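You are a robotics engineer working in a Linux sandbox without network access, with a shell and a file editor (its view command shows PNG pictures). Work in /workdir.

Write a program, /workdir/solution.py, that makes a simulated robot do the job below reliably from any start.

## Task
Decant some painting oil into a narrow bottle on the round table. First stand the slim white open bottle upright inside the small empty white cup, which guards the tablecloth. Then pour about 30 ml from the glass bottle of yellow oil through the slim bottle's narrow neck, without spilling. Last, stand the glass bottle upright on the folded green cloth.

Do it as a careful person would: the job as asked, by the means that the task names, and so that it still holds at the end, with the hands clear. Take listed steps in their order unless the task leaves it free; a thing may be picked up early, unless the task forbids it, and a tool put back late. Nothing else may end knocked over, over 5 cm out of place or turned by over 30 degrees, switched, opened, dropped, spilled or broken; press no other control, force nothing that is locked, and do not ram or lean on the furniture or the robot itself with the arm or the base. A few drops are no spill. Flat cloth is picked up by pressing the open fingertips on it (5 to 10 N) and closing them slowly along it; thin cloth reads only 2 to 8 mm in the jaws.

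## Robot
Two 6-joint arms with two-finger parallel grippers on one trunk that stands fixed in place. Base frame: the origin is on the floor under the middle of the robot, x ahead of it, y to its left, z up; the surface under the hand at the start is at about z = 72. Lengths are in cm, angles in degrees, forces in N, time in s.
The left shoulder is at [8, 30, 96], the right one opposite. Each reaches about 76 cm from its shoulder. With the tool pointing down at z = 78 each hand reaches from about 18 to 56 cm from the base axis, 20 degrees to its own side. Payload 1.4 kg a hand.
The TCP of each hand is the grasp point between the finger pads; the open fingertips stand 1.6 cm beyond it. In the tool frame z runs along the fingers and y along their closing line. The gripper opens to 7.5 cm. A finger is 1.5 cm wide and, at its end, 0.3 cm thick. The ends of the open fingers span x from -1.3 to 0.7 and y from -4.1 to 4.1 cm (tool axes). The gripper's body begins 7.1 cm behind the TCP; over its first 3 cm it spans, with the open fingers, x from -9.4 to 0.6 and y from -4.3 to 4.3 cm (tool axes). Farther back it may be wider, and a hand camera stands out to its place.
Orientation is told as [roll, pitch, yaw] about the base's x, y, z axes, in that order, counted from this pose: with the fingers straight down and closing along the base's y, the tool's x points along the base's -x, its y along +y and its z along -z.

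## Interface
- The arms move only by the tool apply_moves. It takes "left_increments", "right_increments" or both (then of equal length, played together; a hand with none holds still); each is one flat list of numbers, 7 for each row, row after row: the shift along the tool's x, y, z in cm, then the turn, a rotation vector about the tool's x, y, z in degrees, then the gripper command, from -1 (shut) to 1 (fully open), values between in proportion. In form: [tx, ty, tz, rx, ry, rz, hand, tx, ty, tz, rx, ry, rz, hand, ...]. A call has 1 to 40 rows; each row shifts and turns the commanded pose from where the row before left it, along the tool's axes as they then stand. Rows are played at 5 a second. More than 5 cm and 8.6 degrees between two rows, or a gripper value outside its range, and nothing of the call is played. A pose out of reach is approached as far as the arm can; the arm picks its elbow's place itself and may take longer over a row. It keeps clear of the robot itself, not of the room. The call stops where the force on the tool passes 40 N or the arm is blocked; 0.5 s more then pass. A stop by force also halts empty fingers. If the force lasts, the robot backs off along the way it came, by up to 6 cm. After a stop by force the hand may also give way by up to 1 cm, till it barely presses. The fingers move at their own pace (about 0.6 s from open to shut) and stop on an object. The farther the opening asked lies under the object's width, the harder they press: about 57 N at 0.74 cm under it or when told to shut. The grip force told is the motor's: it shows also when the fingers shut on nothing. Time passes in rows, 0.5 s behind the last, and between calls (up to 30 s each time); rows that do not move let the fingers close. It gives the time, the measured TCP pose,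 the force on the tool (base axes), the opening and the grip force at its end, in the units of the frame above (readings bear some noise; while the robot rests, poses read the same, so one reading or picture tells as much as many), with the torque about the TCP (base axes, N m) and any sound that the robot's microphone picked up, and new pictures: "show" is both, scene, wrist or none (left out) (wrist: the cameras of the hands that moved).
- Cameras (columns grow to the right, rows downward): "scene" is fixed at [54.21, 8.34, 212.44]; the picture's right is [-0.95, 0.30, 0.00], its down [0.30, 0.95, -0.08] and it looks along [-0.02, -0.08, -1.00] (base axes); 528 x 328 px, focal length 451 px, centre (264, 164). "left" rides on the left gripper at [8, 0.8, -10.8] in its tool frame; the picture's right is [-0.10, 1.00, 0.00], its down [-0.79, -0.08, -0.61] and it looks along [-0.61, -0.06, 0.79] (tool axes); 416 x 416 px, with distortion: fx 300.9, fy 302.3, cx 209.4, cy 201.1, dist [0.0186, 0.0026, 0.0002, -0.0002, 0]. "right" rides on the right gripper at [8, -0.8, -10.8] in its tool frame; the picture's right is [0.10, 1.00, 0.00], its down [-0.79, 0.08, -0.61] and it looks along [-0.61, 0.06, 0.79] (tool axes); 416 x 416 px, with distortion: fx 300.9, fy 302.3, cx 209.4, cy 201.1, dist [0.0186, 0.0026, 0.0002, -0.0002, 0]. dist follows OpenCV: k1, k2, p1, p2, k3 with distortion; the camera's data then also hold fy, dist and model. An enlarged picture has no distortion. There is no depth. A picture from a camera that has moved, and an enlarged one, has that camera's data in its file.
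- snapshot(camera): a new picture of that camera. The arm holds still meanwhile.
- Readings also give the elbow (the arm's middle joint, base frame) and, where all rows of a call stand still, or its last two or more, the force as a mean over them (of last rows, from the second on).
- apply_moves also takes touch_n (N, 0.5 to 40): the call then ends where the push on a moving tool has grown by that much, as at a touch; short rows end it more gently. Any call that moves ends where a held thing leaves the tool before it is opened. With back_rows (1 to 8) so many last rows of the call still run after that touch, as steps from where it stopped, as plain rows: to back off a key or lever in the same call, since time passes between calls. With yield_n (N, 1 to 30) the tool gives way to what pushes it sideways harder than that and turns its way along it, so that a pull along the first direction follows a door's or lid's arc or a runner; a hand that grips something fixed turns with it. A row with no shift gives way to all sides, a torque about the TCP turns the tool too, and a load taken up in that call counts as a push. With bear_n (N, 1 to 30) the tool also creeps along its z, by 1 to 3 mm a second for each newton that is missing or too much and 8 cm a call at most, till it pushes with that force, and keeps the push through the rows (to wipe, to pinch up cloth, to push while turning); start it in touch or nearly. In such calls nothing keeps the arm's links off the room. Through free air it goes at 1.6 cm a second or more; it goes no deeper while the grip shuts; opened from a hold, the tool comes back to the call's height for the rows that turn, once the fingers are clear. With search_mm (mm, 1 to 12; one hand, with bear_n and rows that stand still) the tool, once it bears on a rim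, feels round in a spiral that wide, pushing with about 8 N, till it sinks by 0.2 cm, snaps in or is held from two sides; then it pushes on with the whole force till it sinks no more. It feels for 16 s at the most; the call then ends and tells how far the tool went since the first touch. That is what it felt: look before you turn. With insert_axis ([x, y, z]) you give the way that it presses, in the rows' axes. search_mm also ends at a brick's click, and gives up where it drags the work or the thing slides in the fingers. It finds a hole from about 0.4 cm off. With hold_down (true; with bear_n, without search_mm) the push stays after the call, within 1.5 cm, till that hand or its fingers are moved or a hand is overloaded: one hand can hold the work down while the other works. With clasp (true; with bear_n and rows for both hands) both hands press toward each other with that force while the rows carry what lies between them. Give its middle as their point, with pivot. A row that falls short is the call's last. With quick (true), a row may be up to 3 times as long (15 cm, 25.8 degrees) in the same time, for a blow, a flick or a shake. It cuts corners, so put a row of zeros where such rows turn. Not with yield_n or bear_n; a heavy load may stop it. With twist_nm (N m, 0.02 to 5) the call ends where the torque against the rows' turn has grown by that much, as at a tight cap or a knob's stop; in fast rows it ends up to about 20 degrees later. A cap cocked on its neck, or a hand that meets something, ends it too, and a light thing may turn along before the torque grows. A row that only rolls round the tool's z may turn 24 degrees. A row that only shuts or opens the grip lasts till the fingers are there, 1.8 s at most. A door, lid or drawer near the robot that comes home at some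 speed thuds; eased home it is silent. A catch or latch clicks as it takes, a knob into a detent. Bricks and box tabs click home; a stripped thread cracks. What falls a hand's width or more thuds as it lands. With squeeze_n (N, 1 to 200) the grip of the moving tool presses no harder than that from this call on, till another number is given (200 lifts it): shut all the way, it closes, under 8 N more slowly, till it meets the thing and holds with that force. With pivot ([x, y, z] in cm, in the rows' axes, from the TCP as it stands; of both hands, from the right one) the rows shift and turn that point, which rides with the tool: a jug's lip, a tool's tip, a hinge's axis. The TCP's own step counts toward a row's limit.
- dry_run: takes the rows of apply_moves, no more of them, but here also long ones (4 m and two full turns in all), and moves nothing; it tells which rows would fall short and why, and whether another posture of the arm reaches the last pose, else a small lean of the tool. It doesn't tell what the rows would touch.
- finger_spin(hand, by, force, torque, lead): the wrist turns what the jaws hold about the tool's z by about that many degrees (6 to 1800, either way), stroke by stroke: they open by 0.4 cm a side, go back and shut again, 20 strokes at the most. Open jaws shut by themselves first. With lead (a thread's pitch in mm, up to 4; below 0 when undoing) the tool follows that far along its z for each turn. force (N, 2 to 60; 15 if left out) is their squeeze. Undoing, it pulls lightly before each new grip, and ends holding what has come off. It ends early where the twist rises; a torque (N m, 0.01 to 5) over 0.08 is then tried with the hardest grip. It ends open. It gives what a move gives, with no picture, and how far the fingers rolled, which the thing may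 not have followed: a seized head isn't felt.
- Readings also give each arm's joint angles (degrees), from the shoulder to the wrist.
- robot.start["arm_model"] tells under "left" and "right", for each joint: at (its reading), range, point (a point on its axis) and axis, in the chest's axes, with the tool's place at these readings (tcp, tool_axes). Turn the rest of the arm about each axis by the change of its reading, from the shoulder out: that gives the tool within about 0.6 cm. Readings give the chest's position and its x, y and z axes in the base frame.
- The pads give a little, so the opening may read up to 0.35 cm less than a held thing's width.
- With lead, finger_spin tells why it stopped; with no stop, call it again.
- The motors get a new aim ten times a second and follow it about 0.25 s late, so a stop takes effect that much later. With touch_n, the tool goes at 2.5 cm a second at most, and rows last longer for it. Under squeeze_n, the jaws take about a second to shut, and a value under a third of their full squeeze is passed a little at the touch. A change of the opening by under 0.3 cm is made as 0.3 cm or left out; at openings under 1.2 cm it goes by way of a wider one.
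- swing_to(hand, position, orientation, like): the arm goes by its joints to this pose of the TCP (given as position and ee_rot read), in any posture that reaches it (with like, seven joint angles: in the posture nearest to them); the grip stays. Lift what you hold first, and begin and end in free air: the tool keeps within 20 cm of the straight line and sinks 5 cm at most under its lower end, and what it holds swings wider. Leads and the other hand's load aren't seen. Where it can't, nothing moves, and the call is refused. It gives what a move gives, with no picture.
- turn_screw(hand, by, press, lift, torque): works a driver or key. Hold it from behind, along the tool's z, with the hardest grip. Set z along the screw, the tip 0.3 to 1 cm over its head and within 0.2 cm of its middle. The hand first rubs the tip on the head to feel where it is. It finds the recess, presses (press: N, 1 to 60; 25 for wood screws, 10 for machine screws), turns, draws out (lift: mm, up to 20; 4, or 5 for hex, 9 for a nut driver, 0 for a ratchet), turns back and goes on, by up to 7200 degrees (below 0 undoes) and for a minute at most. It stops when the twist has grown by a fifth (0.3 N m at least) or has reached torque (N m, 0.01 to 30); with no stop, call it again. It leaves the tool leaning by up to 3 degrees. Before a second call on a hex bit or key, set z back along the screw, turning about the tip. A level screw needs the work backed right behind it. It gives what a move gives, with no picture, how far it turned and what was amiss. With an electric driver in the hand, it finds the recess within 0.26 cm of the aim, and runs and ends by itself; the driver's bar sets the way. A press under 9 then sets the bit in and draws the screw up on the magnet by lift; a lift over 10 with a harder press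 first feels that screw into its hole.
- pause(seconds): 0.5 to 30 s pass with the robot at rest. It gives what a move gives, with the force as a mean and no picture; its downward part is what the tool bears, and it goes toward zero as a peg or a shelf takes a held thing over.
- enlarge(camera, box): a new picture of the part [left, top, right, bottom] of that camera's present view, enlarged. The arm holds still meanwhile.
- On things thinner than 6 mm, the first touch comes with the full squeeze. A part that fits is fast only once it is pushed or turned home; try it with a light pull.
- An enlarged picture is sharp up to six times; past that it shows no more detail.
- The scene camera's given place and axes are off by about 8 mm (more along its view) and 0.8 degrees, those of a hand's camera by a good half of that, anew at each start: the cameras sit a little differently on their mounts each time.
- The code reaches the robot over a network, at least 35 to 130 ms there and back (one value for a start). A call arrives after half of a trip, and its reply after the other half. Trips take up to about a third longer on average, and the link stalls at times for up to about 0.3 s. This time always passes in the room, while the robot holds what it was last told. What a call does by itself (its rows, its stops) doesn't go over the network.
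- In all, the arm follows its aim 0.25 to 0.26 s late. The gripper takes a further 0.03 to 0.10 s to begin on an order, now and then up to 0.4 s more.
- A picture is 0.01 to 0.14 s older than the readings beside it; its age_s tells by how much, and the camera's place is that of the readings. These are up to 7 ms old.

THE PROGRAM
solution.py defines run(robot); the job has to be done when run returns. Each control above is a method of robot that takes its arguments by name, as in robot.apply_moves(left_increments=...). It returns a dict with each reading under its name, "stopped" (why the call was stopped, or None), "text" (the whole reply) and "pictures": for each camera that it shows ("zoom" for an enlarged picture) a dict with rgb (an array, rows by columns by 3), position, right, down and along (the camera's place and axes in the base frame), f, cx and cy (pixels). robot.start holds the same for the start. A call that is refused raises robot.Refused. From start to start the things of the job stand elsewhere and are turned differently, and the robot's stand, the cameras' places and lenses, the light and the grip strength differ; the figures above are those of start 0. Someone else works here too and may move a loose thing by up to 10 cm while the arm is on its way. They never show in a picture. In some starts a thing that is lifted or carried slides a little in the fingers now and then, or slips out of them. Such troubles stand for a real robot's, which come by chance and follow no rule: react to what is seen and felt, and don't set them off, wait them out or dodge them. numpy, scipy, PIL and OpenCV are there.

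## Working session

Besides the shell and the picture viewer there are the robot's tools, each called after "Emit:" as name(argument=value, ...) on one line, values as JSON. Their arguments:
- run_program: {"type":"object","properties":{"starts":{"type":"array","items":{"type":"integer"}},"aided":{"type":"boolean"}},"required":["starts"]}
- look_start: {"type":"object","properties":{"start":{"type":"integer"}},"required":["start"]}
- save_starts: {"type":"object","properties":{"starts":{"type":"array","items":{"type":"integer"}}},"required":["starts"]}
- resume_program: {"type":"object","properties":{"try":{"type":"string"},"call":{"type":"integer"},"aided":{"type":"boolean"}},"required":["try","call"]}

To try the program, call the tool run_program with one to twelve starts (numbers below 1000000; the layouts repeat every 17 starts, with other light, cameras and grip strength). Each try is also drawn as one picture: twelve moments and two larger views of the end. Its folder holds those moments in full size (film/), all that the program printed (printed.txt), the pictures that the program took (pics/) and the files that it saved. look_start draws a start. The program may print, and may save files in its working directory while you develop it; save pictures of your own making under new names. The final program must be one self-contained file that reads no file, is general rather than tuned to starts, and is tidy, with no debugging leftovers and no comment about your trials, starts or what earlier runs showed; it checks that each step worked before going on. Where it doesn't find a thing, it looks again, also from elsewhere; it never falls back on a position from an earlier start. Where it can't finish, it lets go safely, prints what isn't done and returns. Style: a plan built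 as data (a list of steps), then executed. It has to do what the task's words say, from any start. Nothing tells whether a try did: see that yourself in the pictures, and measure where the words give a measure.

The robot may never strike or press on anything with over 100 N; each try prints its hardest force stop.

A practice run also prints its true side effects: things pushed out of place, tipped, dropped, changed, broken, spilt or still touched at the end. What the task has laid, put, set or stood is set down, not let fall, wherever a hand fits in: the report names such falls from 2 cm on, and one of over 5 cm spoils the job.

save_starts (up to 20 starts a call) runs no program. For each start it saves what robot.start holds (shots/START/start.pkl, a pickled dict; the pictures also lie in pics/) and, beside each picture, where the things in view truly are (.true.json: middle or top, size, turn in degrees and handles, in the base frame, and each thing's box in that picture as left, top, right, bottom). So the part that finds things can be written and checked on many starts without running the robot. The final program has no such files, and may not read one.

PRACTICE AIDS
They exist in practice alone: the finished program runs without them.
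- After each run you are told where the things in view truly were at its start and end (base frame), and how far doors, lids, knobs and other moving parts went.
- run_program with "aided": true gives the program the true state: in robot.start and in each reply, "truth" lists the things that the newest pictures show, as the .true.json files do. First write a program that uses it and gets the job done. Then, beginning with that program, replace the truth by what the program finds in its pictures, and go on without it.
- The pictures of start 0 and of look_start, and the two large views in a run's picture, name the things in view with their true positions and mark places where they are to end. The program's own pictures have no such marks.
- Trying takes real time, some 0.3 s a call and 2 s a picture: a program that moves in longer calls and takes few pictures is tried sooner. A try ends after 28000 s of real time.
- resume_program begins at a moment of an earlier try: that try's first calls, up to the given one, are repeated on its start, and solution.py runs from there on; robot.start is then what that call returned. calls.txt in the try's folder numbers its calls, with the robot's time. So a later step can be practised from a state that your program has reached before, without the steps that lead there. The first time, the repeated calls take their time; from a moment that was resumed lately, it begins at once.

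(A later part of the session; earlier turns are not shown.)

```bash
cd /workdir/dev; sed -n 930,1420p prog.py
```

```text
    return 0.05 * np.sum(BORE_RADII ** 2 * (np.pi - np.arccos(depth) + depth * np.sqrt(1 - depth ** 2)))


def brim(tilt):
    """The level at which oil reaches the lip."""
    return (OIL_HEIGHT - COLLAR_HEIGHT) * cos(tilt) - BORE_RADII[-1] * sin(tilt)


def tilt_for(volume, head):
    """The tilt at which this much oil stands head cm above the lip."""
    tilts = np.arange(110, 30, -2.0)
    return float(np.interp(volume, [volume_below(t, brim(t) + head) for t in tilts], tilts))


def lip_of(bottle):
    axis = bottle.R[:, 2]
    return bottle.at(OIL_HEIGHT) + 1.2 * unit(axis * axis[2] - UP)


class Pour:
    """The oil bottle over the slim one. The pouring hand's camera keeps the lip over the mouth;
    the other hand's camera reads the oil's level on the bottle's shoulder."""

    GAP, SHORT = 1.2, 0.45                  # the lip's place: above the mouth, and short of its middle
    DROOP, HOVER = 0.7, 2.6                 # the loaded hand lies lower than it reads; it arrives this high
    STILL, TRICKLE, STREAM = -0.15, 0.3, 0.95       # heights of the oil above the lip

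    def __init__(self, table, arm, watcher):
        self.table, self.arm, self.watcher = table, arm, watcher
        height = table.origins[OIL][2] + CUP_FLOOR + SLIM_HEIGHT + self.DROOP
        self.mouth = np.array([*table.places[SLIM][:2], height])
        self.course, self.twist, self.first_tilt = table.choose(arm, self._stances(), "pour", spare=(SLIM,))
        self.tilt, self.rise = self.first_tilt, self.HOVER
        self.overview = self.collar_offset = self.full = None
        self.poured = 0.0

    def _stances(self):
        for course, twist, first in product(range(110, 200, 5), range(-5, 36, 5), (52, 58, 64)):
            poses = [self._hand_pose(course, twist, tilt, rise) for tilt, rise in ((first, self.HOVER), (70, 2), (90, 0))]
            yield abs(twist - 5) / 80 + abs(course - 150) / 150 + (first - 52) / 40, poses, (course, twist, first)

    def _hand_pose(self, course, twist, tilt, rise):
        """The bottle's top points toward the heading course, the hand beside it and raised by twist."""
        bottle = Pose(R=turn(course * UP) @ turn(tilt * Y) @ turn((90 + twist) * UP))
        lip = self.mouth + (self.GAP + rise) * UP - self.SHORT * heading(course)
        return bottle.moved(lip - lip_of(bottle)) @ self.arm.grasp.inverse()

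    def post_watcher(self):
        """Set the other hand's camera a little below the oil's surface, looking at the bottle's shoulder."""
        def options():
            target = self.table.places[SLIM] + (SLIM_HEIGHT - 0.3) * UP - 2.5 * heading(self.course)
            pouring = self.arm.spheres(self.arm.joints(self._hand_pose(self.course, self.twist, 80, 0)))
            for angle, distance in product(range(25, 71, 5), (27, 29, 31, 34)):
                pose = self.watcher.aiming(target + distance * heading(self.course - angle), target, -5)
                body = self.watcher.spheres(self.watcher.joints(pose))
                gap = (cdist(body[:, :3], pouring[:, :3]) - body[:, 3:] - pouring[:, 3]).min()
                yield abs(angle - 50) / 40 + abs(distance - 29) / 20 + max(0, 7 - gap) / 2, [pose], pose

        self.table.travel(self.watcher, self.table.choose(self.watcher, options(), "watch"))

    def approach(self):
        self.overview = self.watcher.view()
        self.table.travel(self.arm, self._hand_pose(self.course, self.twist, self.tilt, self.rise))
        try:
            self.aim(2.4)
        except Trouble:
            self.tip(self.tilt, self.HOVER / 2)
            self.aim(3.0)

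    def tip(self, tilt, rise=0.0, swing=1.5):
        """Turn the bottle about its lip, which ends rise cm above its pouring place."""
        n = int(max(abs(tilt - self.tilt) / swing, abs(rise - self.rise) / 0.5)) + 1
        steps = np.linspace((self.tilt, self.rise), (tilt, rise), n + 1)[1:]
        self.arm.follow([self.arm.joints(self._hand_pose(self.course, self.twist, *step)) for step in steps])
        self.tilt, self.rise = tilt, rise

    def aim(self, half=0.6):
        """Find collar and mouth anew; returns how far, sideways, the lip is from its place."""
        view = self.arm.view()
        track_collar(self.arm, view)
        expected = Pose(self.mouth - SLIM_HEIGHT * UP)
        neck = view.locate(NECK, expected, self.mouth, (half, half, half, 3), *box(half, half, max(0.15, half / 14)))
        self.mouth = neck.seen.at(SLIM_HEIGHT)
        return apart(lip_of(self.arm.load), self.mouth - self.SHORT * heading(self.course))

    def gauge(self):
        """The volume of the oil in the bottle."""
        half, offset = 0.8, self.collar_offset
        if offset is None:
            half, offset = 2.0, self.table.places[SLIM] + SLIM_HEIGHT * UP - self.mouth
        view = self.watcher.view(self.overview.frame(self.arm.load.at(10.5) + offset, 5.5))
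        expected, self.collar_offset = self.arm.load.moved(offset), None
        bottle = view.locate(BAND, expected, expected.at(COLLAR_HEIGHT), (0.3, 0.3, 0.5, 2),
                             (view.axes[0], half, 0.06), (view.axes[1], half, 0.06)).seen
        self.collar_offset = bottle.at(COLLAR_HEIGHT) - self.arm.load.at(COLLAR_HEIGHT)
        return volume_below(self.arm.load.tilt, oil_level(view, bottle))

    def measure(self):
        """Tilt on and come down until the oil stands just below the lip; returns its volume as read on the way."""
        volumes = []
        for _ in range(16):
            volumes.append(self.gauge())
            ahead = tilt_for(max(volumes[-2:]), self.STILL) - self.tilt
            if ahead < 0.6 and self.rise == 0 and len(volumes) > 2 and np.std(volumes[-3:]) < 3:
                return float(np.median(volumes[-4:]))
            step = min(ahead, 5, max(ahead / 2, 1.5))
            self.tip(self.tilt + step, min(self.rise, 0.15 * max(0.0, ahead - step - 2)))
            self.aim(1.0)
        raise Trouble("the oil's level makes no sense")

    def centre(self):
        for _ in range(6):
            if self.aim(1.0) < 0.25:
                return
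            self.tip(self.tilt)
        raise Trouble("the lip does not come over the mouth")

    def stream(self, amount):
        """Tilt on slowly until this much has left the bottle, or the lip is off its place."""
        left, flow = self.full - self.poured, 0.0
        for _ in range(45):
            pace = 0.0 if self.poured + 2.5 * flow > amount else 0.6 if self.poured > 3 else 1.0
            onward = max(self.tilt + pace, min(self.tilt + 2.5, tilt_for(left, self.TRICKLE)))
            self.tip(min(onward, tilt_for(left, self.STREAM)))
            if self.aim() > 0.65:
                return
            gone = float(np.clip(left - self.gauge(), -3, 7))
            left, flow, self.poured = left - gone, (flow + gone) / 2, self.poured + gone
            if self.poured + flow / 2 > amount:
                return

    def run(self, dose):
        """Let a thin stream run, tilt back to measure at rest, and top up if need be."""
        self.full = self.measure()
        for _ in range(6):
            self.centre()
            try:
                self.stream(dose)
            except Trouble as trouble:
                print(f"pouring is broken off: {trouble}")
                if not self.arm.held:
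                    raise
            self.tip(max(self.first_tilt, tilt_for(self.full - self.poured, self.STILL) - 6), swing=2.5)
            self.table.link.call("pause", seconds=1.5)
            self.poured = self.full - self.measure()
            if self.poured > dose - 3.5:
                return
        raise Trouble("the oil does not run")

    def withdraw(self):
        self.tip(min(self.tilt, self.first_tilt), self.HOVER + 1, swing=2.5)


def track_collar(arm, view):
    """Follow the oil bottle as it slides in the fingers, by its collar."""
    load = arm.load
    x, y, z = load.R.T
    for spread, axes in (((0.5, 0.5, 0.5, 0.5), box(0.6, 0.6, 0.15)),
                         ((1, 1, 1, 5), ((x, 2, 0.15), (y, 1, 0.15), (z, 3, 0.3)))):
        with suppress(Trouble):
            seen, _, quality = view.locate(COLLAR, load, arm.pose.p, spread, *axes)
            slide = np.linalg.norm(seen.at(COLLAR_HEIGHT) - load.at(COLLAR_HEIGHT))
            if slide < 0.3 or quality > 0.7:
                if slide > 0.12:
                    arm.hold_at(seen)
                return
    raise Trouble("the oil bottle's collar is not clear to see")


def oil_level(view, bottle):
    """The height over the collar's middle of the sharp line on the shoulder that has amber below it."""
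    axis = bottle.R[:, 2]
    side, up = unit(np.cross(UP, axis)), unit(UP - axis * axis[2])
    side *= np.sign(side @ (view.eye - bottle.p))
    shoulder = (BORE_HEIGHTS > 7.8) & (BORE_HEIGHTS < 11.5)
    h, r, levels = BORE_HEIGHTS[shoulder], BORE_RADII[shoulder], np.arange(-4.8, 1.0, 0.01)
    high = (levels[:, None] - (h - COLLAR_HEIGHT) * axis[2]) / up[2]
    wide = np.sqrt(np.maximum(r ** 2 - high ** 2, 0))
    line = bottle.p + h[:, None] * axis + high[..., None] * up + wide[..., None] * side
    lines = line + np.linspace(-0.04, 0.04, 5)[:, None, None, None] * (h - h.mean())[:, None] * UP
    warm, red = (np.nan_to_num(view.sample(view.maps[colour], lines)) for colour in ("warm", "red"))

    def fall(strip, rows):
        return (np.roll(strip, rows, 1) - np.roll(strip, -rows, 1)) * (wide > 0.3)

    amber, edge = ramp(warm, 0, 0.14), np.tanh((fall(red, 5) / 0.06) ** 2)
    sharp = np.tanh(2 * fall(amber, 5)) + 1.5 * edge * (1 - np.roll(edge, 12, 1))
    oil_below = fall(ndimage.uniform_filter1d(amber, 70, 1), 35)
    scores = (sharp.mean(-1) * np.maximum(oil_below.mean(-1), 0)).max(0)
    if scores.max() < 0.2:
        raise Trouble("the oil's surface is not to be seen")
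    return levels[scores.argmax()]


# ---------------------------------------------------------------- the job

def front_grasps(arm, point):
    """Fingers pointing away from the shoulder and slanting down, the camera below them."""
    for swerve, pitch in product(range(-40, 41, 10), range(45, 81, 5)):
        R = hand_axes(bearing(point - arm.base) + swerve, pitch)
        yield abs(swerve) / 100 + (pitch - 45) / 80, Pose(point, R)


def side_grasps(arm, point):
    """Fingers pointing to the robot's left and slanting down, the camera over the bottle's mouth."""
    for yaw, slant in product(range(50, 141, 2), (42, 36, 48)):
        yield abs(slant - 42) / 20 + abs(yaw - 90) / 200, Pose(point, hand_axes(yaw + 180, slant - 90))


def holds_to_pour(arm):
    """Whether the held bottle's mouth points to the camera's side of the hand."""
    return arm.grasp.R[0, 2] > 0


def spots_around(place, radius):
    """Pairs of a penalty and a place to set something down."""
    return [(0.0, place)] + [(0.3, place + radius * heading(angle)) for angle in range(0, 360, 60)]


def track_slim(arm, view):
    """Follow the slim bottle as it turns in the fingers, by its flanks."""
    flanks = view.fit(SLIM_FLANKS, arm.load, arm.pose.p, (0.3, 0.3, 0.1, 6), 0.7)
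    if flanks.quality > 0.6 and np.linalg.norm(flanks.seen.p - arm.load.p) > 0.7:
        arm.hold_at(flanks.seen)


class Job(Table):
    """The steps of the job, and what has been done of it."""

    def __init__(self, robot):
        super().__init__(robot)
        self.origins, self.stood, self.poured = {}, set(), 0.0
        self.upset = self.clear = False

    def pick(self, arm, thing, grasps, lift):
        """Close in on a thing with a look at each stage, grip it and lift it."""
        def choose(reluctance):
            options = ((penalty + reluctance * pose.angle_to(arm.pose),
                        [backed(pose, 10), backed(pose, 5), pose, pose.moved(lift * UP)], pose)
                       for penalty, pose in grasps(arm, self.places[thing] + thing.grip_height * UP))
            return self.choose(arm, options, f"take the {thing.name}", spare=(thing,))

        self.inspect(arm, thing)
        grasp = choose(0)
        for _ in range(4):
            self.travel(arm, backed(grasp, 10))
            arm.level_by(self.sight(arm, thing, 3.0, 2.5).seen)
            grasp = choose(1 / 30)
            if grasp.angle_to(arm.pose) < 10 and np.linalg.norm(backed(grasp, 10).p - arm.pose.p) < 3:
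                break
        else:
            raise Trouble(f"the hand does not line up with the {thing.name}")
        grasp = grasp.moved(-self.places[thing])
        for distance, half, lean in ((5, 1.5, 1.0), (0, 1.0, 0.3)):
            arm.line(backed(grasp, distance).moved(self.places[thing]))
            arm.level_by(self.sight(arm, thing, half, lean).seen)
        self.anchor(thing)
        arm.line(grasp.moved(self.places[thing]))
        arm.close_on(thing, Pose(self.places[thing]))
        self.origins[thing] = self.places.pop(thing)
        arm.line(arm.pose_at(arm.aim).moved(lift * UP), stride=0.8)

    def carry_to(self, arm, spots, height, spare=()):
        """Bring the held thing upright to height above one of the spots (penalty, foot), turned as suits the arm."""
        def options():
            for (penalty, foot), yaw in product(spots, range(0, 360, 4)):
                pose = Pose(foot, turn(yaw * UP)) @ arm.grasp.inverse()
                crosswise = abs(bearing(pose.R[:, 2]) - bearing(foot - arm.base))
                swing = np.abs(arm.joints(pose) - arm.aim).max()
                yield penalty + crosswise / 100 + max(0, swing - 90) / 30, [pose.moved(height * UP), pose.moved(3 * UP)], pose

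        pose = self.choose(arm, options(), f"set the {arm.held.name} down", spare)
        self.travel(arm, pose.moved(height * UP))

    def let_go(self, arm):
        self.places[arm.held] = arm.load.p
        arm.release()
        arm.back_off()

    def put_back(self, arm):
        origin = self.origins[arm.held]
        if arm.held is OIL and not holds_to_pour(arm):
            spots = list(self.free_spots(origin + 13 * heading(bearing(arm.base - origin))))
        else:
            spots = [(0.0, origin), *self.free_spots(origin)]
        self.carry_to(arm, spots, 6)
        arm.lower(arm.load.p[2] - TABLE - 2.5 * arm.slid)
        self.let_go(arm)

    def poor_holds(self):
        return [arm for arm in self.arms if arm.slid or arm.held is OIL and not holds_to_pour(arm)]

    def change_hold(self):
        self.put_back(self.poor_holds()[0])

    def pick_slim(self):
        self.pick(self.left, SLIM, front_grasps, 11.0)

    def lower_slim(self):
        arm = self.left
        self.inspect(arm, CUP, 28, 38, 10)
        track_slim(arm, arm.view())
        floor = self.places[CUP] + CUP_FLOOR * UP
        self.carry_to(arm, [(0, floor)], 9.5, spare=(CUP,))
        arm.line(arm.pose_at(arm.aim).moved(-5.5 * UP), 0.6)
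        for _ in range(4):
            view = arm.view()
            track_slim(arm, view)
            cup = view.locate(RIM, Pose(self.places[CUP]), arm.pose.p, (1, 1, 0.6, 0.5), *box(2, 1.2, 0.2))
            self.places[CUP] = cup.place
            miss = (cup.place - arm.load.p) * [1, 1, 0]
            if np.linalg.norm(miss) < 0.45:
                break
            arm.line(arm.pose_at(arm.aim).moved(miss), 0.4)
        else:
            raise Trouble("the slim bottle does not line up with the cup")
        self.anchor(CUP)
        arm.lower(arm.load.p[2] - cup.place[2] - CUP_FLOOR)
        self.nested = True
        self.let_go(arm)

    def check_slim(self, arm):
        """See that the slim bottle stands upright in the cup."""
        view = arm.view()
        cup = self.sight(arm, CUP, 4, view=view)
        expected = Pose(cup.seen.at(CUP_FLOOR), cup.seen.R)
        bottle = view.locate(NECK, expected, expected.p, (0.7, 0.7, 0.2, 2), *box(1.5, 0, 0.3)).seen
        self.places[SLIM] = cup.place + (bottle.p - cup.seen.p) @ cup.seen.R
        if (cup.seen.inverse() @ bottle).tilt > 7:
            raise Trouble("the slim bottle leans in the cup")

    def confirm_slim(self):
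        for distance, rise in ((29, 28), (33, 40), (33, 18)):
            self.take_viewpoint(self.left, self.places[CUP] + 8 * UP, distance, rise, 5, subject=(CUP, SLIM))
            try:
                self.check_slim(self.left)
            except Trouble as trouble:
                print(f"looking again: {trouble}")
                continue
            self.stood.add(SLIM)
            return
        self.nested = False
        self.unsure.add(SLIM)
        raise Trouble("the slim bottle does not stand in the cup")

    def pick_oil(self):
        """Take the oil bottle from the side; if it stands too far off for that, from the front, to bring it nearer."""
        self.park(self.left)
        try:
            self.pick(self.right, OIL, side_grasps, 7.0)
        except OutOfReach:
            self.pick(self.right, OIL, front_grasps, 7.0)
        if not self.poor_holds():
            track_collar(self.right, self.right.view())

    def pour(self):
        self.watch()
        for _ in range(2):
            pour = Pour(self, self.right, self.left)
            pour.post_watcher()
            self.left.level_by(self.sight(self.left, CUP, 4).seen)
        pour = Pour(self, self.right, self.left)
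        pour.approach()
        try:
            pour.run(DOSE - self.poured)
        finally:
            self.poured += pour.poured
            if self.right.held:
                pour.withdraw()

    def check_cloth(self):
        """See, past the hand, that no green has turned to bare tablecloth around the cloth, nor the reverse."""
        points = grid(self.places[CLOTH] - self.offset, (X, 18, 1), (Y, 18, 1))
        then, now = (view.sample(view.maps["green"], points) for view in (self.views[CLOTH], self.scene()))
        if np.sum(then * now < -0.6) > 25:
            self.unsure.add(CLOTH)
            raise Trouble("the green cloth has been moved")

    def stand_oil(self):
        arm = self.right
        self.watch()
        top = self.places[CLOTH] + CLOTH.height * UP
        self.carry_to(arm, spots_around(top + 0.7 * heading(bearing(self.CENTRE - top)), 2.0), 7)
        self.check_cloth()
        track_collar(arm, arm.view())
        arm.lower(arm.load.p[2] - TABLE - CLOTH.height)
        self.check_cloth()
        self.let_go(arm)
        if self.sight(arm, OIL, 2).seen.tilt > 12:
            raise Trouble("the oil bottle does not stand upright")
        self.stood.add(OIL)

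    def clear_hands(self):
        for arm in self.arms:
            if not arm.held:
                self.park(arm)
        self.clear = True

    def regroup(self):
        """After a setback: free the fingers, lift what is held and clear the view."""
        for arm in self.arms:
            if not arm.held and arm.grip == SHUT:
                arm.release()
            if arm.held:
                clearance = TABLE + 9 - arm.load.p[2]
                if clearance > 0:
                    arm.line(arm.pose_at(arm.aim).moved(clearance * UP), 0.8)
                self.carry_to(arm, spots_around(arm.base * [0, 0.7, 0] + [37, 0, TABLE], 4.0), 12)
            else:
                if arm.pose.p[2] < TABLE + 16:
                    arm.back_off()
                self.park(arm)
        self.upset = False

    def give_up(self):
        for arm in self.arms:
            for act in (self.put_back,) * bool(arm.held) + (self.park,):
                try:
                    act(arm)
                except (Trouble, self.link.robot.Refused) as trouble:
                    print(f"the {arm.side} hand stays where it is: {trouble}")
                    break


class Step(NamedTuple):
    name: str
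    act: Callable
    done: Callable


PLAN = [
    Step("free the hands after a setback", Job.regroup, lambda job: not job.upset),
    Step("find the things", Job.survey, lambda job: not job.missing()),
    Step("set a bottle down to take it anew", Job.change_hold, lambda job: not job.poor_holds()),
    Step("pick up the slim bottle", Job.pick_slim, lambda job: job.left.held is SLIM or job.nested),
    Step("stand the slim bottle in the cup", Job.lower_slim, lambda job: job.nested),
    Step("see that it stands upright", Job.confirm_slim, lambda job: SLIM in job.stood),
    Step("pick up the oil bottle", Job.pick_oil, lambda job: job.right.held is OIL or OIL in job.stood),
    Step("pour 30 ml into the slim bottle", Job.pour, lambda job: job.poured > DOSE - 4),
    Step("stand the oil bottle on the cloth", Job.stand_oil, lambda job: OIL in job.stood),
    Step("take the hands clear", Job.clear_hands, lambda job: job.clear),
]


def run(robot):
    """Work at the first step of the plan that is not done, until all are or one keeps failing."""
    job, setbacks = Job(robot), Counter()
    while open_steps := [step for step in PLAN if not step.done(job)]:
        step = open_steps[0]
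        if setbacks[step] >= 5:
            job.give_up()
            print("not done:", "; ".join(step.name for step in open_steps))
            return
        print(step.name)
        try:
            step.act(job)
        except (Trouble, robot.Refused) as trouble:
            print(f"setback: {trouble}")
            setbacks[step] += 1
            job.upset = True
    print(f"done, with about {job.poured:.0f} ml poured")
```

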